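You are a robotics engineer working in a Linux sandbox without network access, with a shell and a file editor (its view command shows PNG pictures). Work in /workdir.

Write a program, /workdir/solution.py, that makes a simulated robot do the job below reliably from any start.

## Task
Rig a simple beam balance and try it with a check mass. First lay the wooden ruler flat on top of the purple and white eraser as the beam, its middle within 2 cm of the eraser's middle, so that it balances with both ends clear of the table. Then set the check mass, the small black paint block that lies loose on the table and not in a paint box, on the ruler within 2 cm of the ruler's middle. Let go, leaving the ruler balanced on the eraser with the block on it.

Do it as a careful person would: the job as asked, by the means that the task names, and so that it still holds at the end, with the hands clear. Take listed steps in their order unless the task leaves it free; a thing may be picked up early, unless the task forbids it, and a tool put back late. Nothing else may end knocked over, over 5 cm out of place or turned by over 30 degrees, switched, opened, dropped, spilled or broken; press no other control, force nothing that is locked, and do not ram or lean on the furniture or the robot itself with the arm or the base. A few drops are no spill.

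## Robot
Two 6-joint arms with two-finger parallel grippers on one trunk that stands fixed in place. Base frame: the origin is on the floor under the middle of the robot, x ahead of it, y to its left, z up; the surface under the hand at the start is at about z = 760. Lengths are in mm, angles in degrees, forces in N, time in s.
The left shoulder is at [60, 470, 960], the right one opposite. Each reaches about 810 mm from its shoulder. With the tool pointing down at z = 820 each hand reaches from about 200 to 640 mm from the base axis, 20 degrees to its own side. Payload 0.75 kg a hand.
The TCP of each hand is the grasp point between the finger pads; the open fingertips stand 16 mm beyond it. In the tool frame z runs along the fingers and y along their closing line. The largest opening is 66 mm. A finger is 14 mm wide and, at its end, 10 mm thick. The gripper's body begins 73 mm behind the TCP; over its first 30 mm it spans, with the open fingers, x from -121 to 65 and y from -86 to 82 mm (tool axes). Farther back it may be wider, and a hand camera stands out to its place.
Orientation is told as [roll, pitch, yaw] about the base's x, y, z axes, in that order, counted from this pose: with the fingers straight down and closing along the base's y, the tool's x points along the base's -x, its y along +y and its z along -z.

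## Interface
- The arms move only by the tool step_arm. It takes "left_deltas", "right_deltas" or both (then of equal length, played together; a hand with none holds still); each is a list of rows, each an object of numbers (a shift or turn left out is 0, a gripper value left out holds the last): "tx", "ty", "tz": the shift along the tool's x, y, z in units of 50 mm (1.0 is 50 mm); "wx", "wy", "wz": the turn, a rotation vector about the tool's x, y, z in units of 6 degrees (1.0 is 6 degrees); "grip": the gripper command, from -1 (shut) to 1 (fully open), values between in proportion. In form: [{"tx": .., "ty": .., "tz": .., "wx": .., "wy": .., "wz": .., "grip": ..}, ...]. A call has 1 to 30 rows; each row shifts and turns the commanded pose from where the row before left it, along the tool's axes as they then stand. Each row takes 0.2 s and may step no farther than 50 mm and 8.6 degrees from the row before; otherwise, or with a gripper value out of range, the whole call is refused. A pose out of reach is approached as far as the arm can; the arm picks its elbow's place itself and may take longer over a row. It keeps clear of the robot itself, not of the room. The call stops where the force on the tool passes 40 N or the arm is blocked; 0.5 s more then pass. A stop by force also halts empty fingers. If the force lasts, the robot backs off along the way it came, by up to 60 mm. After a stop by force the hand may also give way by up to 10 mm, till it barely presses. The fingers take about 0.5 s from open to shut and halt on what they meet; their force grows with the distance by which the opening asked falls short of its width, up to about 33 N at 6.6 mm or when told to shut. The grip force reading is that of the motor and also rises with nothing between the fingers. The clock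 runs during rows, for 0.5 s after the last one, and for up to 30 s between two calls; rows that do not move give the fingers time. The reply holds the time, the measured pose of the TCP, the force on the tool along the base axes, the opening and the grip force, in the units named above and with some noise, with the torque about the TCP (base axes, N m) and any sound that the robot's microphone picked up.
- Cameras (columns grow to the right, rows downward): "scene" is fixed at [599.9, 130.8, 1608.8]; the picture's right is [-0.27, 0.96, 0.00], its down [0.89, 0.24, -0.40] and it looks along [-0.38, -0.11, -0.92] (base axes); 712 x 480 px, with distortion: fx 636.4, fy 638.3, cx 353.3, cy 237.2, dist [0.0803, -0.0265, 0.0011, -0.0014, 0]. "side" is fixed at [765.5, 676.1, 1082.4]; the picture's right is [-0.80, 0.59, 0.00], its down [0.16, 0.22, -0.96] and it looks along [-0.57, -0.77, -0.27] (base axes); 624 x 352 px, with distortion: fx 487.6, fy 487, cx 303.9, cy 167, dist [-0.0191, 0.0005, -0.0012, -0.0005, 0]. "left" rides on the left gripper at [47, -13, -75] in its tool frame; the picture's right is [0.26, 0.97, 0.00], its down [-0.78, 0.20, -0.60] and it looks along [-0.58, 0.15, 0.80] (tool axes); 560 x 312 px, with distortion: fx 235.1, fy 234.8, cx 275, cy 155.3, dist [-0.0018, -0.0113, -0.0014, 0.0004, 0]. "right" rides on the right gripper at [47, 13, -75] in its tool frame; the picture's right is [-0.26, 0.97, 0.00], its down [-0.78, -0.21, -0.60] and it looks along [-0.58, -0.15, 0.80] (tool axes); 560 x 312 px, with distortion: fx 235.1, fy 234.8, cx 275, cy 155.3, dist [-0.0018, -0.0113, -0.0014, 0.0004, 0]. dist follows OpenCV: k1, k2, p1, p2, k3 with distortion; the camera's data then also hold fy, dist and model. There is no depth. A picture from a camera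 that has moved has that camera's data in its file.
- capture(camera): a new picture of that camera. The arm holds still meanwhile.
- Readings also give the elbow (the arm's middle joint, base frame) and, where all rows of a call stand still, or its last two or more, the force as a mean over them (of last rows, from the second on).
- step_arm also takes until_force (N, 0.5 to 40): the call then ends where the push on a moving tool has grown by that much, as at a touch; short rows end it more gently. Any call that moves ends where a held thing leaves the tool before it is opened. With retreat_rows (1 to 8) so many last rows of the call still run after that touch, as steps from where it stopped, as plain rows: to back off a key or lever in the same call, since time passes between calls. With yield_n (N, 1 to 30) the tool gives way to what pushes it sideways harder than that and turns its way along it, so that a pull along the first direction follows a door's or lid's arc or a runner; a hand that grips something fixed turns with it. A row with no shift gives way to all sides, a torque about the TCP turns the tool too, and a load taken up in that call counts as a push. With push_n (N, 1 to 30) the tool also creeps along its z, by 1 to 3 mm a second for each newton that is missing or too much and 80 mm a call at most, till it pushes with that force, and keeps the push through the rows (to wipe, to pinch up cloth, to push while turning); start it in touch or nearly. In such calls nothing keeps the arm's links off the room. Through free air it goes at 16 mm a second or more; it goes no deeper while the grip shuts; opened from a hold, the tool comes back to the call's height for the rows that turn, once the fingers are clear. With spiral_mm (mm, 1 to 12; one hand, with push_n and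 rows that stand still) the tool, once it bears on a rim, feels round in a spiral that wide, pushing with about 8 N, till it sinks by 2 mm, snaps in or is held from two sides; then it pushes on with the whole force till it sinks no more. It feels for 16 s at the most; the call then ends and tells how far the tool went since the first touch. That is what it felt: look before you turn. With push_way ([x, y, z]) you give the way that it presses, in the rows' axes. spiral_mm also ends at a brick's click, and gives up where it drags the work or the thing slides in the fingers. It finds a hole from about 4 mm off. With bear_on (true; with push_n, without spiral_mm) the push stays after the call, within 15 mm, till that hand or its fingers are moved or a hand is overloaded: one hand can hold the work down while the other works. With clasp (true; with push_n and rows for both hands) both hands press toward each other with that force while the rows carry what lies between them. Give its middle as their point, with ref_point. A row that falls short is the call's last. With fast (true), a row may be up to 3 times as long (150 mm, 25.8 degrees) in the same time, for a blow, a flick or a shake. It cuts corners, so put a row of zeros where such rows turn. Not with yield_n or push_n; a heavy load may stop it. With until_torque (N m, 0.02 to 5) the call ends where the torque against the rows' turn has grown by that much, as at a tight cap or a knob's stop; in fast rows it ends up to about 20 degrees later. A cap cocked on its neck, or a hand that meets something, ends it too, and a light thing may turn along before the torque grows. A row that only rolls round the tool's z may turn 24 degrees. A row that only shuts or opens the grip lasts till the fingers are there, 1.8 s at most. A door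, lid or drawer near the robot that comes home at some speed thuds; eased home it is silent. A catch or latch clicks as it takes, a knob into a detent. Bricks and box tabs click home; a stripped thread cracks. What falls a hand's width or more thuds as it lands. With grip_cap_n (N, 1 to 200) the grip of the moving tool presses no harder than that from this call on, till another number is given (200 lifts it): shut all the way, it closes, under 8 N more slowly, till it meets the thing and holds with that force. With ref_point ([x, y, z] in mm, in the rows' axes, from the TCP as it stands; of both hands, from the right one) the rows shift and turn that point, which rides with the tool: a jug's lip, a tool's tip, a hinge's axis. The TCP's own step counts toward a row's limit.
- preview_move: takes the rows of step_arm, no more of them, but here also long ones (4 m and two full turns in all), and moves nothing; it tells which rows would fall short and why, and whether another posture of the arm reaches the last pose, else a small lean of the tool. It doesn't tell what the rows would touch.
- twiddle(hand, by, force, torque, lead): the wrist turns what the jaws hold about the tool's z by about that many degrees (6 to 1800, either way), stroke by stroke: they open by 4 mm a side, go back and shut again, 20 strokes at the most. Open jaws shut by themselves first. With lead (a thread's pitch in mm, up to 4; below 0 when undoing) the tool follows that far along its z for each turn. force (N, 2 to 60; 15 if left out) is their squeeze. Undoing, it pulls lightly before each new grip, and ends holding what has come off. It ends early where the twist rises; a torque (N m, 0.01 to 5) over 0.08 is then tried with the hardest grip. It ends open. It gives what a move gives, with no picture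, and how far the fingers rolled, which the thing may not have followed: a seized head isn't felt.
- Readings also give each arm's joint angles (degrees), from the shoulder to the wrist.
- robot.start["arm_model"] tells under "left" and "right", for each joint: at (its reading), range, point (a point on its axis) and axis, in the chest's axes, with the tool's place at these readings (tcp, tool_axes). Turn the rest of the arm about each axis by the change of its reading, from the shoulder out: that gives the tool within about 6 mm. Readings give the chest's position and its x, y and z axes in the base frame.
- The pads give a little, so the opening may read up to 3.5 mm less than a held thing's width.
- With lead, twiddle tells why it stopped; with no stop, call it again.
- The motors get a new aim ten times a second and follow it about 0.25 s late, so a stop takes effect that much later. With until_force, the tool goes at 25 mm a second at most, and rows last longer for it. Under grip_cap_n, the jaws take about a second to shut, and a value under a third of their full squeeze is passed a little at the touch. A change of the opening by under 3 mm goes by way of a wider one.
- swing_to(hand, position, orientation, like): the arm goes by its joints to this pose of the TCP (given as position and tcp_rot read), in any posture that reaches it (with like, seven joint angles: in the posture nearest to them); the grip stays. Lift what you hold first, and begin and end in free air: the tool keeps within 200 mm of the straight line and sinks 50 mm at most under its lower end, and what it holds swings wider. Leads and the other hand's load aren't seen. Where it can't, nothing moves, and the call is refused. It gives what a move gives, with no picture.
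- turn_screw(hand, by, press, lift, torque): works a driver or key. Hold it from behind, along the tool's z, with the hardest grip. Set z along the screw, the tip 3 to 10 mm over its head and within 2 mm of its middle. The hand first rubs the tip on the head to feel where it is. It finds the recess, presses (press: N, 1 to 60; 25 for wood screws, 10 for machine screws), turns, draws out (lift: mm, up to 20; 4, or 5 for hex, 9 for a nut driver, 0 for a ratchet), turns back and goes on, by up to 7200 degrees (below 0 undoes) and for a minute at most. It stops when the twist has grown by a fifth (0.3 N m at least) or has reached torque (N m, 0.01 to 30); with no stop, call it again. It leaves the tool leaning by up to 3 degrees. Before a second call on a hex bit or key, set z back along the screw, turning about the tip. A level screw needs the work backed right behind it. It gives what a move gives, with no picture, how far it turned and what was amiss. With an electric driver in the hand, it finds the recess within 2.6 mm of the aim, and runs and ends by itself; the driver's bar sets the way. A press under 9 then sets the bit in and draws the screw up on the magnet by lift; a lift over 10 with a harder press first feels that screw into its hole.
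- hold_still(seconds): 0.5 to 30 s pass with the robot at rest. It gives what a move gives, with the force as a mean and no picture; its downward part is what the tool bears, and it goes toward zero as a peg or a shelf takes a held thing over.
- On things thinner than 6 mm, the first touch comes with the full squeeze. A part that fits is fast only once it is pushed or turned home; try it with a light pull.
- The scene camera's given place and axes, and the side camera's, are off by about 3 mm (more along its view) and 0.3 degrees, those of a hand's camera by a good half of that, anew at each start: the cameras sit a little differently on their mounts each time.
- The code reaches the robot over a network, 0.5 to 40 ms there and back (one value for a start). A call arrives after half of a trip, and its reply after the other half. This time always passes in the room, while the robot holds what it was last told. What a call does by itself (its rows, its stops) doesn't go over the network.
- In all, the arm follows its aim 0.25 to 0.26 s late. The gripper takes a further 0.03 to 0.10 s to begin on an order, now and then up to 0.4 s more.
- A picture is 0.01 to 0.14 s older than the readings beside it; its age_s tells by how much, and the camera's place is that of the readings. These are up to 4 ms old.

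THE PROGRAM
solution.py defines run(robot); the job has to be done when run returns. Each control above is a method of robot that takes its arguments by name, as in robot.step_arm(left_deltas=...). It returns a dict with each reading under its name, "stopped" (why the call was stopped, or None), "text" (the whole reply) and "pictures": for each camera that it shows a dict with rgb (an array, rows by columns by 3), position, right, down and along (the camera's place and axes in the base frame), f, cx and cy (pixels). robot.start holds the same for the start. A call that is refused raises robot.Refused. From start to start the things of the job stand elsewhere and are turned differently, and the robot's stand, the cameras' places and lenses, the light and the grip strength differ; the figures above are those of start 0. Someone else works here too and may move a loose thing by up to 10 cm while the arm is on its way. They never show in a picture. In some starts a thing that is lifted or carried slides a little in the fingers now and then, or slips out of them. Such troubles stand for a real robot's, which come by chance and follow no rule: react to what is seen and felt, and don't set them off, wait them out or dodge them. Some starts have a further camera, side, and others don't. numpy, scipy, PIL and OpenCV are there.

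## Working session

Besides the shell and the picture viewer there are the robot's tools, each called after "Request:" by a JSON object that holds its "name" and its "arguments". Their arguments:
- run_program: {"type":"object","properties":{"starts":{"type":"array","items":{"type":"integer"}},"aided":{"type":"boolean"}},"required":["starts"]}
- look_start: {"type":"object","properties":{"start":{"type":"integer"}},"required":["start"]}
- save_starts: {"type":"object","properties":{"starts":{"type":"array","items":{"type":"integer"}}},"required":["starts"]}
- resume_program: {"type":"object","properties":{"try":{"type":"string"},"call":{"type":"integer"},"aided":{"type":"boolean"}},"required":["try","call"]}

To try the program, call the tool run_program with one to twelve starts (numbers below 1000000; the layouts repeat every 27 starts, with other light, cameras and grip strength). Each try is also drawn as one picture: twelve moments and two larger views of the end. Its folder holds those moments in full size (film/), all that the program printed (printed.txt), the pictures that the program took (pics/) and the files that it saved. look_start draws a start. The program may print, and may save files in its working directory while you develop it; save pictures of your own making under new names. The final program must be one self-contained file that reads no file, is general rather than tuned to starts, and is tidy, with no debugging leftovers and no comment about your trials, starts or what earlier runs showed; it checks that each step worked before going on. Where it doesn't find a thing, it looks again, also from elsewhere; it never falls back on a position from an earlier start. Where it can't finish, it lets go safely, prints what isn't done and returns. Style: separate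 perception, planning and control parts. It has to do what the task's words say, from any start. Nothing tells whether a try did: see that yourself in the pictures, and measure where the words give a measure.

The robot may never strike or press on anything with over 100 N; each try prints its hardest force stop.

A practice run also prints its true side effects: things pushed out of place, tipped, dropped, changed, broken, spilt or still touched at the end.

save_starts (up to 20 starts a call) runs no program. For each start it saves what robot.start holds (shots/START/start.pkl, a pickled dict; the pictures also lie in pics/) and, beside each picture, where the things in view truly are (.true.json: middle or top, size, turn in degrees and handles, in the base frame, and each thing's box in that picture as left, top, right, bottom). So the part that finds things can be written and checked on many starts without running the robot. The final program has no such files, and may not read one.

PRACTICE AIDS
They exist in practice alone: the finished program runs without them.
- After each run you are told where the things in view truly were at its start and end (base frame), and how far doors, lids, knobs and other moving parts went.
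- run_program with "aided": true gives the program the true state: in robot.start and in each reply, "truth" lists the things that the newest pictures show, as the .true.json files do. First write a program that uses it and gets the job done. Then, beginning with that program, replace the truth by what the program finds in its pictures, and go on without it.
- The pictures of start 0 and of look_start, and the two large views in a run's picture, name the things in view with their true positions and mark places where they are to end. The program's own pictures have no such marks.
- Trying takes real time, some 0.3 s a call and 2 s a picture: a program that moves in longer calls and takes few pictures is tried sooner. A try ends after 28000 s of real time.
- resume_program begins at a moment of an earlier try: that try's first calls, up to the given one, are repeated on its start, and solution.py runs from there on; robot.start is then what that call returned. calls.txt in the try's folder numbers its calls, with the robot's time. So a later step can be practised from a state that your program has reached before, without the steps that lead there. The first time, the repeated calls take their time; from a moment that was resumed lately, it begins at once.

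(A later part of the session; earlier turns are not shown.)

Request:
{"name": "run_program", "arguments": {"starts": [1001,2004,3007,4010,5013,6016,7019,8022,9025,10028,11031,12034]}}

```text
start 1001: the program ran to its end; ended at 335 s after 237 calls; force stops 0; side effects: none; picture: runs/012_start1001/film.png
truly, at the start (base frame, mm): ruler middle [377.0, 104.0, 761.0], turned -102.0 degrees; eraser middle [478.0, 99.0, 766.0], turned 176.0 degrees; lamp black paint pan middle [433.0, -121.0, 765.0], turned -101.0 degrees; dryer heat switch middle [703.0, -195.0, 801.0], slid to 16.0 (shut 0.0, open 16.0); dryer speed switch middle [722.0, -199.0, 805.0], slid to -0.0 (shut 0.0, open 16.0); cool shot button middle [755.0, -188.0, 791.0], slid to -0.0 (shut 0.0, open 4.0); dryer filter lid middle [776.0, -286.0, 807.0], turned to -0.0 degrees (shut 0.0, open 110.0); hair dryer middle [756.0, -154.0, 806.0], turned -114.0 degrees
truly, at the end (base frame, mm): ruler middle [477.0, 100.0, 773.0], turned 176.0 degrees; eraser middle [478.0, 99.0, 766.0], turned 176.0 degrees; lamp black paint pan middle [478.0, 101.0, 779.0], turned -100.0 degrees
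truly, parts that move: dryer heat switch slides from 0 (shut) to 16 (open) mm: 16 at the start, 16 to 16 on the way, 16 at the end; dryer speed switch slides from 0 (shut) to 16 (open) mm: -0 at the start, -0 to -0 on the way, -0 at the end; cool shot button slides from 0 (shut) to 4 (open) mm: -0 at the start, -0 to -0 on the way, -0 at the end; dryer filter lid turns from 0 (shut) to 110 (open) degrees: -0 at the start, -0 to -0 on the way, -0 at the end
Looking again: the ruler is not where it was seen.
Done: the ruler is balanced 1 mm off the eraser's middle, with the block 2 mm off its own.

start 2004: the program ran to its end; ended at 199 s after 135 calls; force stops 0; side effects: none; picture: runs/012_start2004/film.png
truly, at the start (base frame, mm): ruler middle [262.0, -2.0, 761.0], turned 81.0 degrees; eraser middle [358.0, -22.0, 766.0], turned 121.0 degrees; lamp black paint pan middle [334.0, -153.0, 765.0], turned -32.0 degrees; dryer heat switch middle [602.0, -145.0, 801.0], slid to 16.0 (shut 0.0, open 16.0); dryer speed switch middle [622.0, -149.0, 805.0], slid to -0.0 (shut 0.0, open 16.0); cool shot button middle [655.0, -139.0, 791.0], slid to -0.0 (shut 0.0, open 4.0); dryer filter lid middle [675.0, -236.0, 807.0], turned to -0.0 degrees (shut 0.0, open 110.0); hair dryer middle [656.0, -105.0, 806.0], turned -114.0 degrees; wide wash brush middle [550.0, 330.0, 765.0], turned 78.0 degrees
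truly, at the end (base frame, mm): ruler middle [358.0, -23.0, 773.0], turned 33.0 degrees; eraser middle [357.0, -23.0, 766.0], turned 122.0 degrees; lamp black paint pan middle [356.0, -27.0, 779.0], turned -57.0 degrees; pencil middle [550.0, 530.0, 764.0], turned -78.0 degrees; pen middle [600.0, 520.0, 765.0], turned -85.0 degrees; wide wash brush middle [550.0, 330.0, 765.0], turned 78.0 degrees; dryer cord middle [592.0, -521.0, 766.0]; eraser middle [550.0, 700.0, 766.0], turned -60.0 degrees; marker pen middle [665.0, 520.0, 769.0], turned -98.0 degrees
truly, parts that move: dryer heat switch slides from 0 (shut) to 16 (open) mm: 16 at the start, 16 to 16 on the way, 16 at the end; dryer speed switch slides from 0 (shut) to 16 (open) mm: -0 at the start, -0 to -0 on the way, -0 at the end; cool shot button slides from 0 (shut) to 4 (open) mm: -0 at the start, -0 to -0 on the way, -0 at the end; dryer filter lid turns from 0 (shut) to 110 (open) degrees: -0 at the start, -0 to -0 on the way, -0 at the end
Done: the ruler is balanced 0 mm off the eraser's middle, with the block 5 mm off its own.

start 3007: the program ran to its end; ended at 194 s after 130 calls; force stops 0; side effects: none; picture: runs/012_start3007/film.png
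truly, at the start (base frame, mm): ruler middle [371.0, 189.0, 761.0], turned -16.0 degrees; eraser middle [288.0, 111.0, 766.0], turned -179.0 degrees; lamp black paint pan middle [332.0, -171.0, 765.0], turned -74.0 degrees; wide wash brush middle [600.0, 330.0, 765.0], turned 78.0 degrees; white painting panel middle [725.0, 335.0, 765.0], turned -86.0 degrees; pencil middle [600.0, 530.0, 764.0], turned -78.0 degrees; pen middle [650.0, 520.0, 765.0], turned -85.0 degrees; marker pen middle [715.0, 520.0, 769.0], turned -98.0 degrees; dryer heat switch middle [652.0, -145.0, 801.0], slid to 16.0 (shut 0.0, open 16.0); dryer speed switch middle [672.0, -149.0, 805.0], slid to -0.0 (shut 0.0, open 16.0); cool shot button middle [705.0, -139.0, 791.0], slid to -0.0 (shut 0.0, open 4.0)
truly, at the end (base frame, mm): ruler middle [289.0, 112.0, 773.0], turned -68.0 degrees; eraser middle [288.0, 111.0, 766.0], turned -179.0 degrees; lamp black paint pan middle [289.0, 109.0, 779.0], turned -12.0 degrees; pencil middle [600.0, 530.0, 764.0], turned -78.0 degrees; dryer cord middle [642.0, -521.0, 766.0]; eraser middle [600.0, 700.0, 766.0], turned -60.0 degrees; pen middle [650.0, 520.0, 765.0], turned -85.0 degrees; wide wash brush middle [600.0, 330.0, 765.0], turned 78.0 degrees
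truly, parts that move: dryer heat switch slides from 0 (shut) to 16 (open) mm: 16 at the start, 16 to 16 on the way, 16 at the end; dryer speed switch slides from 0 (shut) to 16 (open) mm: -0 at the start, -0 to -0 on the way, -0 at the end; cool shot button slides from 0 (shut) to 4 (open) mm: -0 at the start, -0 to -0 on the way, -0 at the end; dryer filter lid turns from 0 (shut) to 110 (open) degrees: -0 at the start, -0 to -0 on the way, -0 at the end
Done: the ruler is balanced 0 mm off the eraser's middle, with the block 3 mm off its own.

start 4010: the program ran to its end; ended at 335 s after 238 calls; force stops 0; side effects: none; picture: runs/012_start4010/film.png
truly, at the start (base frame, mm): ruler middle [363.0, 183.0, 761.0], turned 71.0 degrees; eraser middle [496.0, 67.0, 766.0], turned -52.0 degrees; lamp black paint pan middle [399.0, -167.0, 765.0], turned 9.0 degrees; dryer heat switch middle [702.0, -145.0, 801.0], slid to 16.0 (shut 0.0, open 16.0); wide wash brush middle [650.0, 330.0, 765.0], turned 78.0 degrees; dryer speed switch middle [722.0, -149.0, 805.0], slid to -0.0 (shut 0.0, open 16.0)
truly, at the end (base frame, mm): ruler middle [496.0, 68.0, 773.0], turned -57.0 degrees; eraser middle [496.0, 67.0, 766.0], turned -52.0 degrees; lamp black paint pan middle [496.0, 69.0, 779.0], turned 42.0 degrees
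truly, parts that move: dryer heat switch slides from 0 (shut) to 16 (open) mm: 16 at the start, 16 to 16 on the way, 16 at the end; dryer speed switch slides from 0 (shut) to 16 (open) mm: -0 at the start, -0 to -0 on the way, -0 at the end; cool shot button slides from 0 (shut) to 4 (open) mm: -0 at the start, -0 to -0 on the way, -0 at the end; dryer filter lid turns from 0 (shut) to 110 (open) degrees: -0 at the start, -0 to -0 on the way, -0 at the end
Looking again: the left hand has lost its load.
Done: the ruler is balanced 2 mm off the eraser's middle, with the block 0 mm off its own.

start 5013: the program ran to its end; ended at 250 s after 165 calls; force stops 0; side effects: none; picture: runs/012_start5013/film.png
truly, at the start (base frame, mm): ruler middle [284.0, 61.0, 761.0], turned -81.0 degrees; eraser middle [351.0, 124.0, 766.0], turned -87.0 degrees; lamp black paint pan middle [485.0, -118.0, 765.0], turned 173.0 degrees; wide wash brush middle [600.0, 280.0, 765.0], turned 78.0 degrees; dryer heat switch middle [653.0, -195.0, 801.0], slid to 16.0 (shut 0.0, open 16.0); white painting panel middle [725.0, 285.0, 765.0], turned -86.0 degrees; dryer speed switch middle [672.0, -199.0, 805.0], slid to -0.0 (shut 0.0, open 16.0); pencil middle [600.0, 480.0, 764.0], turned -78.0 degrees; pen middle [650.0, 470.0, 765.0], turned -85.0 degrees; cool shot button middle [705.0, -188.0, 791.0], slid to -0.0 (shut 0.0, open 4.0)
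truly, at the end (base frame, mm): ruler middle [351.0, 125.0, 773.0], turned -78.0 degrees; eraser middle [351.0, 124.0, 766.0], turned -87.0 degrees; lamp black paint pan middle [348.0, 126.0, 779.0], turned 158.0 degrees; pencil middle [600.0, 480.0, 764.0], turned -78.0 degrees; eraser middle [600.0, 650.0, 766.0], turned -60.0 degrees; pen middle [650.0, 470.0, 765.0], turned -85.0 degrees; dryer cord middle [642.0, -571.0, 766.0]
truly, parts that move: dryer heat switch slides from 0 (shut) to 16 (open) mm: 16 at the start, 16 to 16 on the way, 16 at the end; dryer speed switch slides from 0 (shut) to 16 (open) mm: -0 at the start, -0 to -0 on the way, -0 at the end; cool shot button slides from 0 (shut) to 4 (open) mm: -0 at the start, -0 to -0 on the way, -0 at the end; dryer filter lid turns from 0 (shut) to 110 (open) degrees: -0 at the start, -0 to -0 on the way, -0 at the end
Looking again: the ruler is not where it was seen.
Done: the ruler is balanced 2 mm off the eraser's middle, with the block 3 mm off its own.

start 6016: the program ran to its end; ended at 604 s after 410 calls; force stops 0; side effects: none; picture: runs/012_start6016/film.png
truly, at the start (base frame, mm): ruler middle [297.0, 112.0, 761.0], turned -106.0 degrees; eraser middle [431.0, 89.0, 766.0], turned -107.0 degrees; lamp black paint pan middle [486.0, -142.0, 765.0], turned -149.0 degrees; dryer heat switch middle [653.0, -195.0, 801.0], slid to 16.0 (shut 0.0, open 16.0); dryer speed switch middle [672.0, -199.0, 805.0], slid to -0.0 (shut 0.0, open 16.0); cool shot button middle [705.0, -188.0, 791.0], slid to -0.0 (shut 0.0, open 4.0); wide wash brush middle [600.0, 280.0, 765.0], turned 78.0 degrees; hair dryer middle [706.0, -154.0, 806.0], turned -114.0 degrees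; dryer filter lid middle [726.0, -286.0, 807.0], turned to -0.0 degrees (shut 0.0, open 110.0); flat brush middle [790.0, -168.0, 764.0], turned 3.0 degrees
truly, at the end (base frame, mm): ruler middle [436.0, 89.0, 773.0], turned -109.0 degrees; eraser middle [431.0, 89.0, 766.0], turned -107.0 degrees; lamp black paint pan middle [436.0, 91.0, 779.0], turned 167.0 degrees; pencil middle [600.0, 480.0, 764.0], turned -78.0 degrees; pen middle [650.0, 470.0, 765.0], turned -85.0 degrees; dryer cord middle [642.0, -571.0, 766.0]; wide wash brush middle [600.0, 280.0, 765.0], turned 78.0 degrees
truly, parts that move: dryer heat switch slides from 0 (shut) to 16 (open) mm: 16 at the start, 16 to 16 on the way, 16 at the end; dryer speed switch slides from 0 (shut) to 16 (open) mm: -0 at the start, -0 to -0 on the way, -0 at the end; cool shot button slides from 0 (shut) to 4 (open) mm: -0 at the start, -0 to -0 on the way, -0 at the end; dryer filter lid turns from 0 (shut) to 110 (open) degrees: -0 at the start, -0 to -0 on the way, -0 at the end
Looking again: the left hand has lost its load.
Looking again: the right hand has lost its load.
Looking again: the block is not where it was seen.
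Looking again: the block is not where it was seen.
Done: the ruler is balanced 3 mm off the eraser's middle, with the block 3 mm off its own.

start 7019: the program ran to its end; ended at 206 s after 137 calls; force stops 0; side effects: none; picture: runs/012_start7019/film.png
truly, at the start (base frame, mm): ruler middle [366.0, 221.0, 761.0], turned -175.0 degrees; eraser middle [377.0, 95.0, 766.0], turned -89.0 degrees; lamp black paint pan middle [350.0, -166.0, 765.0], turned -163.0 degrees; dryer heat switch middle [652.0, -145.0, 801.0], slid to 16.0 (shut 0.0, open 16.0); dryer speed switch middle [672.0, -149.0, 805.0], slid to -0.0 (shut 0.0, open 16.0); cool shot button middle [705.0, -139.0, 791.0], slid to -0.0 (shut 0.0, open 4.0); wide wash brush middle [600.0, 330.0, 765.0], turned 78.0 degrees
truly, at the end (base frame, mm): ruler middle [375.0, 97.0, 773.0], turned -104.0 degrees; eraser middle [377.0, 95.0, 766.0], turned -89.0 degrees; lamp black paint pan middle [374.0, 96.0, 779.0], turned -28.0 degrees; pencil middle [600.0, 530.0, 764.0], turned -78.0 degrees; dryer cord middle [642.0, -521.0, 766.0]; wide wash brush middle [600.0, 330.0, 765.0], turned 78.0 degrees
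truly, parts that move: dryer heat switch slides from 0 (shut) to 16 (open) mm: 16 at the start, 16 to 16 on the way, 16 at the end; dryer speed switch slides from 0 (shut) to 16 (open) mm: -0 at the start, -0 to -0 on the way, -0 at the end; cool shot button slides from 0 (shut) to 4 (open) mm: -0 at the start, -0 to -0 on the way, -0 at the end; dryer filter lid turns from 0 (shut) to 110 (open) degrees: -0 at the start, -0 to -0 on the way, -0 at the end
Done: the ruler is balanced 2 mm off the eraser's middle, with the block 2 mm off its own.

start 8022: the program ran to its end; ended at 562 s after 360 calls; force stops 0; side effects: none; picture: runs/012_start8022/film.png
truly, at the start (base frame, mm): ruler middle [309.0, 41.0, 761.0], turned 73.0 degrees; eraser middle [438.0, 16.0, 766.0], turned 1.0 degrees; lamp black paint pan middle [490.0, -72.0, 765.0], turned 20.0 degrees; wide wash brush middle [600.0, 330.0, 765.0], turned 78.0 degrees; dryer heat switch middle [652.0, -145.0, 801.0], slid to 16.0 (shut 0.0, open 16.0); dryer speed switch middle [672.0, -149.0, 805.0], slid to -0.0 (shut 0.0, open 16.0); cool shot button middle [705.0, -139.0, 791.0], slid to -0.0 (shut 0.0, open 4.0); white painting panel middle [725.0, 335.0, 765.0], turned -86.0 degrees
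truly, at the end (base frame, mm): ruler middle [438.0, 17.0, 773.0], turned 161.0 degrees; eraser middle [438.0, 16.0, 766.0], turned 1.0 degrees; lamp black paint pan middle [440.0, 14.0, 779.0], turned -55.0 degrees; pencil middle [600.0, 530.0, 764.0], turned -78.0 degrees; dryer cord middle [642.0, -521.0, 766.0]; wide wash brush middle [600.0, 330.0, 765.0], turned 78.0 degrees; pen middle [650.0, 520.0, 765.0], turned -85.0 degrees; eraser middle [600.0, 700.0, 766.0], turned -60.0 degrees
truly, parts that move: dryer heat switch slides from 0 (shut) to 16 (open) mm: 16 at the start, 16 to 16 on the way, 16 at the end; dryer speed switch slides from 0 (shut) to 16 (open) mm: -0 at the start, -0 to -0 on the way, -0 at the end; cool shot button slides from 0 (shut) to 4 (open) mm: -0 at the start, -0 to -0 on the way, -0 at the end; dryer filter lid turns from 0 (shut) to 110 (open) degrees: -0 at the start, -0 to -0 on the way, -0 at the end
Looking again: the left hand has lost its load.
Looking again: the ruler is not where it was seen.
Looking again: the left hand has lost its load.
Looking again: the block is not where it was seen.
Looking again: the block is not where it was seen.
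Looking again: the block is not where it was seen.
Done: the ruler is balanced 2 mm off the eraser's middle, with the block 4 mm off its own.

start 9025: the program ran to its end; ended at 330 s after 225 calls; force stops 0; side effects: none; picture: runs/012_start9025/film.png
truly, at the start (base frame, mm): ruler middle [396.0, 188.0, 761.0], turned -95.0 degrees; eraser middle [479.0, 88.0, 766.0], turned -139.0 degrees; lamp black paint pan middle [341.0, -158.0, 765.0], turned -169.0 degrees; dryer heat switch middle [703.0, -95.0, 801.0], slid to 16.0 (shut 0.0, open 16.0); dryer speed switch middle [722.0, -99.0, 805.0], slid to -0.0 (shut 0.0, open 16.0); cool shot button middle [755.0, -88.0, 791.0], slid to -0.0 (shut 0.0, open 4.0); dryer filter lid middle [776.0, -186.0, 807.0], turned to -0.0 degrees (shut 0.0, open 110.0); hair dryer middle [756.0, -54.0, 806.0], turned -114.0 degrees
truly, at the end (base frame, mm): ruler middle [483.0, 88.0, 773.0], turned -180.0 degrees; eraser middle [479.0, 88.0, 766.0], turned -139.0 degrees; lamp black paint pan middle [483.0, 88.0, 779.0], turned -111.0 degrees
truly, parts that move: dryer heat switch slides from 0 (shut) to 16 (open) mm: 16 at the start, 16 to 16 on the way, 16 at the end; dryer speed switch slides from 0 (shut) to 16 (open) mm: -0 at the start, -0 to -0 on the way, -0 at the end; cool shot button slides from 0 (shut) to 4 (open) mm: -0 at the start, -0 to -0 on the way, -0 at the end; dryer filter lid turns from 0 (shut) to 110 (open) degrees: -0 at the start, -0 to -0 on the way, -0 at the end
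Looking again: the block is not where it was seen.
Done: the ruler is balanced 5 mm off the eraser's middle, with the block 1 mm off its own.

start 10028: the program ran to its end; ended at 483 s after 342 calls; force stops 0; side effects: none; picture: runs/012_start10028/film.png
truly, at the start (base frame, mm): ruler middle [321.0, -18.0, 761.0], turned -87.0 degrees; eraser middle [385.0, 122.0, 766.0], turned 46.0 degrees; lamp black paint pan middle [453.0, -50.0, 765.0], turned 168.0 degrees; dryer heat switch middle [652.0, -145.0, 801.0], slid to 16.0 (shut 0.0, open 16.0); dryer speed switch middle [672.0, -149.0, 805.0], slid to -0.0 (shut 0.0, open 16.0); wide wash brush middle [600.0, 330.0, 765.0], turned 78.0 degrees
truly, at the end (base frame, mm): ruler middle [384.0, 125.0, 773.0], turned 11.0 degrees; eraser middle [385.0, 122.0, 766.0], turned 46.0 degrees; lamp black paint pan middle [380.0, 125.0, 779.0], turned 105.0 degrees; pencil middle [600.0, 530.0, 764.0], turned -78.0 degrees; dryer cord middle [642.0, -521.0, 766.0]; eraser middle [600.0, 700.0, 766.0], turned -60.0 degrees; pen middle [650.0, 520.0, 765.0], turned -85.0 degrees; wide wash brush middle [600.0, 330.0, 765.0], turned 78.0 degrees
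truly, parts that move: dryer heat switch slides from 0 (shut) to 16 (open) mm: 16 at the start, 16 to 16 on the way, 16 at the end; dryer speed switch slides from 0 (shut) to 16 (open) mm: -0 at the start, -0 to -0 on the way, -0 at the end; cool shot button slides from 0 (shut) to 4 (open) mm: -0 at the start, -0 to -0 on the way, -0 at the end; dryer filter lid turns from 0 (shut) to 110 (open) degrees: -0 at the start, -0 to -0 on the way, -0 at the end
Looking again: the ruler is not where it was seen.
Looking again: the left hand has lost its load.
Done: the ruler is balanced 4 mm off the eraser's middle, with the block 3 mm off its own.

start 11031: the program ran to its end; ended at 314 s after 226 calls; force stops 0; side effects: none; picture: runs/012_start11031/film.png
truly, at the start (base frame, mm): ruler middle [289.0, 36.0, 761.0], turned 100.0 degrees; eraser middle [366.0, 139.0, 766.0], turned -123.0 degrees; lamp black paint pan middle [379.0, -94.0, 765.0], turned -84.0 degrees; dryer heat switch middle [652.0, -195.0, 801.0], slid to 16.0 (shut 0.0, open 16.0); dryer speed switch middle [672.0, -199.0, 805.0], slid to -0.0 (shut 0.0, open 16.0); wide wash brush middle [600.0, 280.0, 765.0], turned 78.0 degrees; cool shot button middle [705.0, -189.0, 791.0], slid to -0.0 (shut 0.0, open 4.0); dryer filter lid middle [725.0, -286.0, 807.0], turned to -0.0 degrees (shut 0.0, open 110.0); hair dryer middle [706.0, -155.0, 806.0], turned -114.0 degrees; white painting panel middle [725.0, 285.0, 765.0], turned -86.0 degrees; pencil middle [600.0, 480.0, 764.0], turned -78.0 degrees
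truly, at the end (base frame, mm): ruler middle [365.0, 140.0, 773.0], turned 61.0 degrees; eraser middle [366.0, 139.0, 766.0], turned -123.0 degrees; lamp black paint pan middle [365.0, 140.0, 779.0], turned -36.0 degrees; pencil middle [600.0, 480.0, 764.0], turned -78.0 degrees; dryer cord middle [642.0, -571.0, 766.0]; pen middle [650.0, 470.0, 765.0], turned -85.0 degrees; wide wash brush middle [600.0, 280.0, 765.0], turned 78.0 degrees
truly, parts that move: dryer heat switch slides from 0 (shut) to 16 (open) mm: 16 at the start, 16 to 16 on the way, 16 at the end; dryer speed switch slides from 0 (shut) to 16 (open) mm: -0 at the start, -0 to -0 on the way, -0 at the end; cool shot button slides from 0 (shut) to 4 (open) mm: -0 at the start, -0 to -0 on the way, -0 at the end; dryer filter lid turns from 0 (shut) to 110 (open) degrees: -0 at the start, -0 to -0 on the way, -0 at the end
Looking again: the ruler is not where it was seen.
Done: the ruler is balanced 2 mm off the eraser's middle, with the block 2 mm off its own.

start 12034: the program ran to its end; ended at 269 s after 188 calls; force stops 0; side effects: none; picture: runs/012_start12034/film.png
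truly, at the start (base frame, mm): ruler middle [369.0, 141.0, 761.0], turned -84.0 degrees; eraser middle [440.0, 86.0, 766.0], turned -69.0 degrees; lamp black paint pan middle [312.0, -187.0, 765.0], turned 87.0 degrees; wide wash brush middle [550.0, 330.0, 765.0], turned 78.0 degrees; dryer heat switch middle [603.0, -145.0, 801.0], slid to 16.0 (shut 0.0, open 16.0); dryer speed switch middle [622.0, -149.0, 805.0], slid to -0.0 (shut 0.0, open 16.0); cool shot button middle [655.0, -138.0, 791.0], slid to -0.0 (shut 0.0, open 4.0); dryer filter lid middle [676.0, -236.0, 807.0], turned to -0.0 degrees (shut 0.0, open 110.0); white painting panel middle [675.0, 335.0, 765.0], turned -86.0 degrees; hair dryer middle [656.0, -104.0, 806.0], turned -114.0 degrees; pencil middle [550.0, 530.0, 764.0], turned -78.0 degrees; pen middle [600.0, 520.0, 765.0], turned -85.0 degrees; flat brush middle [740.0, -118.0, 764.0], turned 3.0 degrees; marker pen middle [665.0, 520.0, 769.0], turned -98.0 degrees; stiff bristle brush middle [730.0, -360.0, 765.0], turned -15.0 degrees; dryer cord middle [592.0, -521.0, 766.0]
truly, at the end (base frame, mm): ruler middle [440.0, 87.0, 773.0], turned -70.0 degrees; eraser middle [440.0, 86.0, 766.0], turned -69.0 degrees; lamp black paint pan middle [441.0, 88.0, 779.0], turned 23.0 degrees; pencil middle [550.0, 530.0, 764.0], turned -78.0 degrees; dryer cord middle [592.0, -521.0, 766.0]; pen middle [600.0, 520.0, 765.0], turned -85.0 degrees; eraser middle [550.0, 700.0, 766.0], turned -60.0 degrees; wide wash brush middle [550.0, 330.0, 765.0], turned 78.0 degrees; marker pen middle [665.0, 520.0, 769.0], turned -98.0 degrees
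truly, parts that move: dryer heat switch slides from 0 (shut) to 16 (open) mm: 16 at the start, 16 to 16 on the way, 16 at the end; dryer speed switch slides from 0 (shut) to 16 (open) mm: -0 at the start, -0 to -0 on the way, -0 at the end; cool shot button slides from 0 (shut) to 4 (open) mm: -0 at the start, -0 to -0 on the way, -0 at the end; dryer filter lid turns from 0 (shut) to 110 (open) degrees: -0 at the start, -0 to -0 on the way, -0 at the end
Looking again: the right hand has lost its load.
Done: the ruler is balanced 2 mm off the eraser's middle, with the block 4 mm off its own.
```

```bash
cd /workdir && md5sum solution.py && wc solution.py && ls runs | tail -30 && for s in 6016 8022 9025 4010; do echo == $s; cat runs/012_start$s/printed.txt; ls runs/012_start$s runs/012_start$s/film; done
```

```text
d303ec0cb8fd5a23cb5dcb8ca6b005b1  solution.py
 1253  6744 58278 solution.py
008_start6
009_start16
009_start3
009_start39
009_start6
009_start7
009_start9
010_start11
010_start14
010_start8
011_start15
011_start17
011_start18
011_start22
011_start28
011_start30
011_start33
011_start35
012_start1001
012_start10028
012_start11031
012_start12034
012_start2004
012_start3007
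012_start4010
012_start5013
012_start6016
012_start7019
012_start8022
012_start9025
== 6016
Looking again: the left hand has lost its load.
Looking again: the right hand has lost its load.
Looking again: the block is not where it was seen.
Looking again: the block is not where it was seen.
Done: the ruler is balanced 3 mm off the eraser's middle, with the block 3 mm off its own.
runs/012_start6016:
calls.txt
film
film.png
pics
printed.txt
solution.py

runs/012_start6016/film:
00_0s.png
01_34s.png
02_69s.png
03_92s.png
04_126s.png
05_176s.png
06_242s.png
07_330s.png
08_460s.png
09_501s.png
10_556s.png
11_604s.png
== 8022
Looking again: the left hand has lost its load.
Looking again: the ruler is not where it was seen.
Looking again: the left hand has lost its load.
Looking again: the block is not where it was seen.
Looking again: the block is not where it was seen.
Looking again: the block is not where it was seen.
Done: the ruler is balanced 2 mm off the eraser's middle, with the block 4 mm off its own.
runs/012_start8022:
calls.txt
film
film.png
pics
printed.txt
solution.py

runs/012_start8022/film:
00_0s.png
01_40s.png
02_70s.png
03_104s.png
04_142s.png
05_185s.png
06_216s.png
07_268s.png
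08_362s.png
09_441s.png
10_512s.png
11_562s.png
== 9025
Looking again: the block is not where it was seen.
Done: the ruler is balanced 5 mm off the eraser's middle, with the block 1 mm off its own.
runs/012_start9025:
calls.txt
film
film.png
pics
printed.txt
solution.py

runs/012_start9025/film:
00_0s.png
01_29s.png
02_49s.png
03_66s.png
04_92s.png
05_121s.png
06_145s.png
07_175s.png
08_207s.png
09_246s.png
10_286s.png
11_330s.png
== 4010
Looking again: the left hand has lost its load.
Done: the ruler is balanced 2 mm off the eraser's middle, with the block 0 mm off its own.
runs/012_start4010:
calls.txt
film
film.png
pics
printed.txt
solution.py

runs/012_start4010/film:
00_0s.png
01_25s.png
02_41s.png
03_65s.png
04_87s.png
05_108s.png
06_143s.png
07_175s.png
08_208s.png
09_250s.png
10_291s.png
11_335s.png
```

View /workdir/runs/012_start8022/film.png

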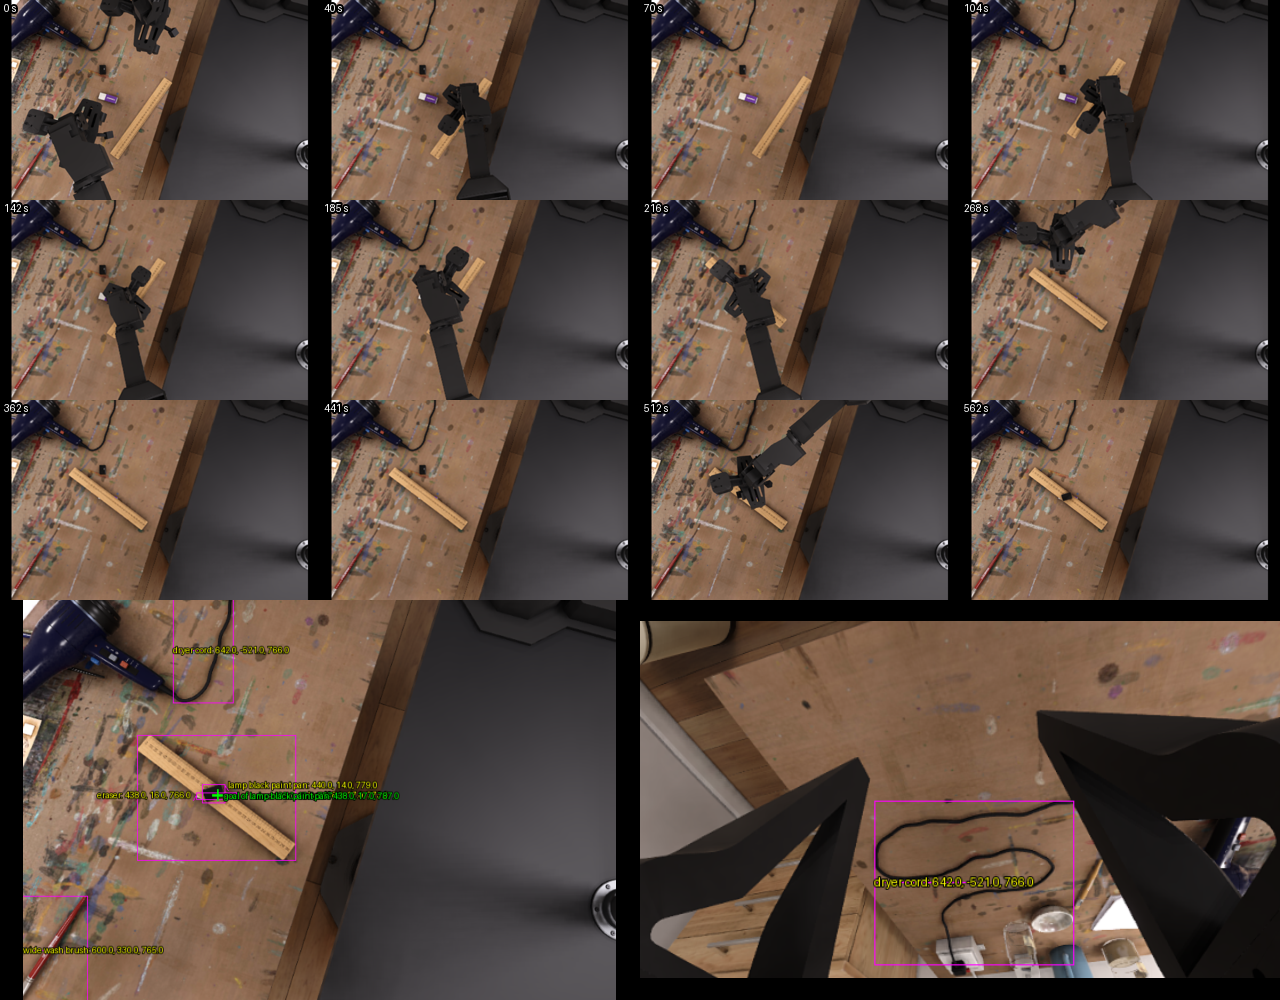

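```bash
cd /workdir && cat src/e_job.py
```

```text
# ============================================================================================= job

HOVER_HEIGHT = 70.0
CARRY_Z = TABLE_Z + 38.0
CENTRED = 15.0
ROUNDS = 25
LOOKOUTS = [(hand, make_pose([x, side * y, TABLE_Z + 190.0], turn("z", side * heading) @ TOOL_DOWN))
            for x, y, heading in ((400.0, 160.0, 0.0), (290.0, 120.0, 0.0), (400.0, 320.0, -90.0), (490.0, 250.0, 0.0))
            for hand, side in zip(HANDS, (1, -1))]


class CannotFinish(Exception):
    """Nothing more can be done for the job."""


class Job:
    def __init__(self, robot):
        self.robot = robot
        self.arms = {hand: Arm(robot, hand) for hand in HANDS}
        self.scene = None
        self.things = {}
        self.found_in = {}
        self.failed_picks = []
        self.lookouts = cycle(LOOKOUTS)

    # --- Looking.

    def scene_view(self):
        reply = self.robot.capture(camera="scene")
        dev_scene(reply)  # DEV
        return View(reply["pictures"]["scene"])

    def planner(self, kind):
        return Planner(Clutter(self.scene, self.things), kind)

    def bring(self, hand, pose):
        """Bring a hand to a pose, with the other one out of its way."""
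        self.arms[HANDS[1 - HANDS.index(hand)]].park()
        self.arms[hand].travel(pose)

    def failed_grasps(self, thing):
        """The grasps that have failed on this thing at this place."""
        return [grasp for tried, grasp in self.failed_picks
                if tried.kind == thing.kind and tried.distance_to(thing) < 10.0]

    def note(self, thing, view):
        self.things[thing.kind], self.found_in[thing.kind] = thing, view
        self.scene.mark_off_table([thing])

    def search(self, kind):
        """Look with the hands' cameras for a thing that the scene camera does not show."""
        for hand, pose in islice(self.lookouts, len(LOOKOUTS)):
            try:
                self.bring(hand, pose)
                view = self.arms[hand].look(self.scene, self.things.values())
            except Interrupted as reason:
                print(f"Looking from elsewhere: {reason}.")
                continue
            thing = find_thing(view, kind)
            if thing is not None:
                return self.note(thing, view)
        raise CannotFinish(f"the {kind} is nowhere to be seen")

    def survey(self):
        """Find all things anew. Only an eraser that the ruler hides is taken to be where it was last seen."""
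        for arm in self.arms.values():
            arm.park()
        self.scene = self.scene_view()
        last_seen, self.things = self.things.get("eraser"), {}
        for thing in [find_thing(self.scene, kind) for kind in SIZES]:
            if thing is not None and len(self.failed_grasps(thing)) < 2:
                self.note(thing, self.scene)
        if "ruler" not in self.things:
            self.search("ruler")
        ruler = self.things["ruler"]
        if "eraser" not in self.things and last_seen is not None and ruler.is_near(last_seen, 8.0):
            self.things["eraser"] = last_seen
        if any(kind not in self.things or ruler.is_near(self.things[kind], 8.0) for kind in ("eraser", "block")):
            self.inspect()
        if "eraser" not in self.things and self.things["ruler"].lies_flat_at(TABLE_Z):
            self.search("eraser")
        if "block" not in self.things and self.beam_is_rigged():
            self.search("block")
            self.inspect()

    def watch_ruler(self):
        """Look at the ruler from the side, several times in case it rocks. Returns it at its steepest, and a view."""
        for hand, pose in self.planner("ruler").viewpoints(self.things["ruler"]):
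            self.bring(hand, pose)
            views = [self.arms[hand].look(self.scene, self.things.values()) for _ in range(3)]
            fits = [fit_level(self.found_in["ruler"], view, self.things["ruler"]) for view in views]
            [dev_thing("inspect", *fit) for fit in fits]  # DEV
            sightings = [ruler for ruler, share in fits if share > 0.6]
            if sightings:
                return max(sightings, key=lambda ruler: ruler.tilt), views[-1]
        raise Interrupted("it is not to be seen how the ruler lies")

    def settled(self, thing, level):
        """The thing lying flat at a level, on the line of sight along which it was found."""
        return lying(thing.kind, self.found_in[thing.kind].at_level(thing, level).centre, thing.heading, level)

    def inspect(self):
        """Learn how high the ruler lies, and what is under it and on it."""
        ruler, view = self.watch_ruler()
        for level in (TABLE_Z, BEAM_Z):
            if ruler.lies_flat_at(level):
                ruler = self.settled(ruler, level)
        self.things["ruler"] = ruler
        if "eraser" in self.things:
            eraser, share = fit_thing([self.scene.behind(ruler), view.behind(ruler)], self.things["eraser"], SAME_LEVEL)
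            dev_thing("inspect", eraser, share)  # DEV
            if share > 0.75:
                self.things["eraser"] = eraser
        if "block" in self.things and ruler.is_near(self.things["block"], 15.0):
            block, _ = fit_level(self.found_in["block"], view, self.things["block"])
            dev_thing("inspect", block, _)  # DEV
            levels = [thing.top_at(block.centre) for thing in self.things.values()
                      if thing.kind != "block" and thing.gap_to(block.centre[:2]) < 2.0]
            if not (levels and ruler.lies_flat_at(TABLE_Z)):
                levels.append(TABLE_Z)
            level = min(levels, key=lambda z: abs(z - block.bottom))
            self.things["block"] = self.settled(block, level)

    def confirm(self, arm, kind, least_share=0.6):
        """Measure a thing afresh from close by. It must still be about where it was."""
        views = [arm.look(self.scene, self.things.values())]
        if kind == "ruler":
            views.append(self.scene_view())
        may_rock = kind == "ruler" and not self.things[kind].lies_flat_at(TABLE_Z)
        spread, reach = (ROCKING, 15.0) if may_rock else (SAME_LEVEL, 6.0)
        thing, share = fit_thing(views, self.things[kind], spread, reach)
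        dev_thing("confirm", thing, share)  # DEV
        if share < least_share:
            raise Interrupted(f"the {kind} is not where it was seen")
        self.things[kind] = thing
        return thing

    def check_carry(self, arm, support):
        """See how a carried ruler sits in the fingers, and that the load's support is still in place."""
        others = [thing for thing in self.things.values() if thing.kind != arm.load.kind]
        views = [arm.look(self.scene, others), self.scene_view()]
        if arm.load.kind == "ruler":
            ruler, share = fit_thing(views, arm.carried, IN_HAND, reach=15.0)
            dev_thing("held", ruler, share)  # DEV
            if share > 0.6:
                arm.note_load(ruler)
                dev_hold(arm.load.pose)  # DEV
            for view in views:
                eraser, known = find_thing(view.behind(ruler), "eraser"), self.things.get("eraser")
                if eraser is not None and (known is None or eraser.distance_to(known) > 8.0):
                    self.things["eraser"] = eraser
                    raise Interrupted("the eraser has been moved")
        elif support == "ruler":
            _, share = fit_thing(views, self.things["ruler"], SAME_LEVEL)
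            dev_thing("beam", _, share)  # DEV
            if share < 0.6:
                del self.things["ruler"]
                raise Interrupted("the ruler is no longer where it was")

    # --- Handling.

    def pick(self, kind, grasp):
        """Take a thing up. On the table, the fingers feel their way down to it."""
        def line():
            return grasp.tips_pose(lying(kind, self.things[kind].centre, self.things[kind].heading, floor))

        arm, thing = self.arms[grasp.hand], self.things[kind]
        floor = TABLE_Z if kind == "ruler" else thing.bottom
        corner = FINGER_WIDTH / 2 * abs(np.sin(np.radians(grasp.lean)))
        self.bring(grasp.hand, at_height(line(), floor + HOVER_HEIGHT))
        self.confirm(arm, kind)
        arm.set_opening(grasp.width(thing) + 24.0)
        for clearance in (32.0, 10.0):
            arm.approach(line(), thing.top + corner + clearance)
        self.confirm(arm, kind)
        arm.approach(line(), floor + corner + 10.0)
        if floor > TABLE_Z:
            arm.sink(line(), arm.table_z + floor - TABLE_Z + corner + 6.0)
        elif not arm.sink(line(), floor - 8.0):
            raise Interrupted("the fingers do not find the table")
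        elif arm.height > floor + corner + 8.0:
            raise Interrupted(f"something is in the fingers' way to the {kind}")
        else:
            arm.table_z = arm.height - corner
            if kind == "block":
                arm.rise(arm.height + 3.0)
            else:
                arm.ease_off(support=3.0)
        thing = self.confirm(arm, kind, least_share=0.6 if kind == "ruler" else 0.35)
        arm.set_opening(0.0, rows=4)
        if abs(arm.gap - grasp.width(thing) + 1.5) > 4.0:
            raise Interrupted(f"the fingers have missed the {kind}")
        arm.note_load(thing)
        arm.load.pose[1, 3] = 0.0
        dev_hold(arm.load.pose)  # DEV

    def put(self, transfer):
        """Carry the load low over the table to its target, lower it without pressing and let go."""
        def goal():
            return transfer.target.pose @ np.linalg.inv(arm.load.pose)

        arm = self.arms[transfer.grasp.hand]
        carrying = max(goal()[2, 3] + CARRY_Z - transfer.target.bottom, arm.height + 15.0)
        arm.rise(carrying)
        arm.move(at_height(goal(), carrying), stride=20.0)
        for clearance in (12.0, 7.0):
            self.check_carry(arm, transfer.support)
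            arm.approach(goal(), max(goal()[2, 3], TABLE_Z) + clearance)
        arm.sink(goal(), goal()[2, 3] + 1.5)
        print("   released", arm.pose[:3, 3] - goal()[:3, 3])  # DEV
        self.let_go(arm)

    @staticmethod
    def let_go(arm):
        arm.ease_off()
        width = arm.gap
        arm.set_opening(width + 8.0, rows=2)
        arm.set_opening(width + 24.0, rows=2)
        arm.rise(arm.height + 50.0)
        arm.set_opening(FULL_OPENING)

    def shift(self, kind, support):
        """Move a thing onto its support or a stage nearer to it; without a support, to a free place."""
        origin = self.things[kind]
        transfer = self.planner(kind).plan(origin, self.things.get(support), failed=self.failed_grasps(origin))
        if transfer is None:
            raise CannotFinish(f"neither hand can move the {kind}")
        dev_plan(transfer)  # DEV
        grasp, arm = transfer.grasp, self.arms[transfer.grasp.hand]
        try:
            self.pick(kind, grasp)
        except Interrupted:
            self.failed_picks.append((origin, grasp))
            raise
        self.failed_picks.clear()
        for _ in range(4):
            try:
                return self.put(transfer)
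            except Interrupted as reason:
                if arm.load is None:
                    raise
                print(f"Planning anew: {reason}.")
            transfer = None
            if support in self.things:
                transfer = self.planner(kind).plan(arm.carried, self.things[support], grasp)
            if transfer is None:
                transfer = Transfer(grasp, lying(kind, origin.centre, origin.heading), "table")
            dev_plan(transfer)  # DEV
        raise Interrupted(f"the {kind} cannot be set down as planned")

    def back_off(self):
        """Set down what a hand still holds, where it is, and raise the open hands."""
        for arm in self.arms.values():
            for _ in range(3):
                try:
                    if arm.load is not None:
                        arm.sink(arm.pose, TABLE_Z - 5.0)
                    if arm.load is not None or arm.height < TABLE_Z + 50.0:
                        self.let_go(arm)
                    elif arm.gap < FULL_OPENING - 3.0:
                        arm.set_opening(FULL_OPENING)
                    break
                except Interrupted as reason:
                    print(f"While backing off: {reason}.")

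    # --- Deciding.

    def beam_is_rigged(self):
        ruler, eraser = self.things["ruler"], self.things.get("eraser")
        return eraser is not None and ruler.lies_flat_at(BEAM_Z) and ruler.distance_to(eraser) < CENTRED

    def block_is_on_ruler(self):
        ruler, block = self.things["ruler"], self.things.get("block")
        return block is not None and ruler.gap_to(block.centre[:2]) == 0.0 and block.bottom > TABLE_Z + 2.0

    def next_move(self):
        """The thing to move and its support (None: a free place), or None if the job is done."""
        ruler = self.things["ruler"]
        if self.beam_is_rigged():
            done = self.block_is_on_ruler() and self.things["block"].distance_to(ruler) < CENTRED
            return None if done else ("block", "ruler")
        if self.block_is_on_ruler():
            return "block", None
        if not ruler.lies_flat_at(TABLE_Z):
            return "ruler", None
        return "ruler", "eraser"

    def work(self):
        for _ in range(ROUNDS):
            try:
                self.survey()
                move = self.next_move()
                if move is None:
                    return
                self.shift(*move)
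            except Interrupted as reason:
                print(f"Looking again: {reason}.")
                self.back_off()
        raise CannotFinish("too many attempts have gone wrong")

    def run(self):
        try:
            self.work()
            ruler = self.things["ruler"]
            print(f"Done: the ruler is balanced {ruler.distance_to(self.things['eraser']):.0f} mm off the eraser's "
                  f"middle, with the block {ruler.distance_to(self.things['block']):.0f} mm off its own.")
        except CannotFinish as reason:
            rigged = "ruler" in self.things and self.beam_is_rigged()
            print(f"Not done, as {reason}: " + ("the block is not set on the balanced ruler." if rigged else
                                                "the ruler is not balanced on the eraser, nor the block set on it."))
        self.back_off()
        for arm in self.arms.values():
            try:
                arm.park()
            except Interrupted as reason:
                print(f"Not parked: {reason}.")


def run(robot):
    try:  # DEV
        Job(robot).run()
    finally:  # DEV
        dev_save()  # DEV
```

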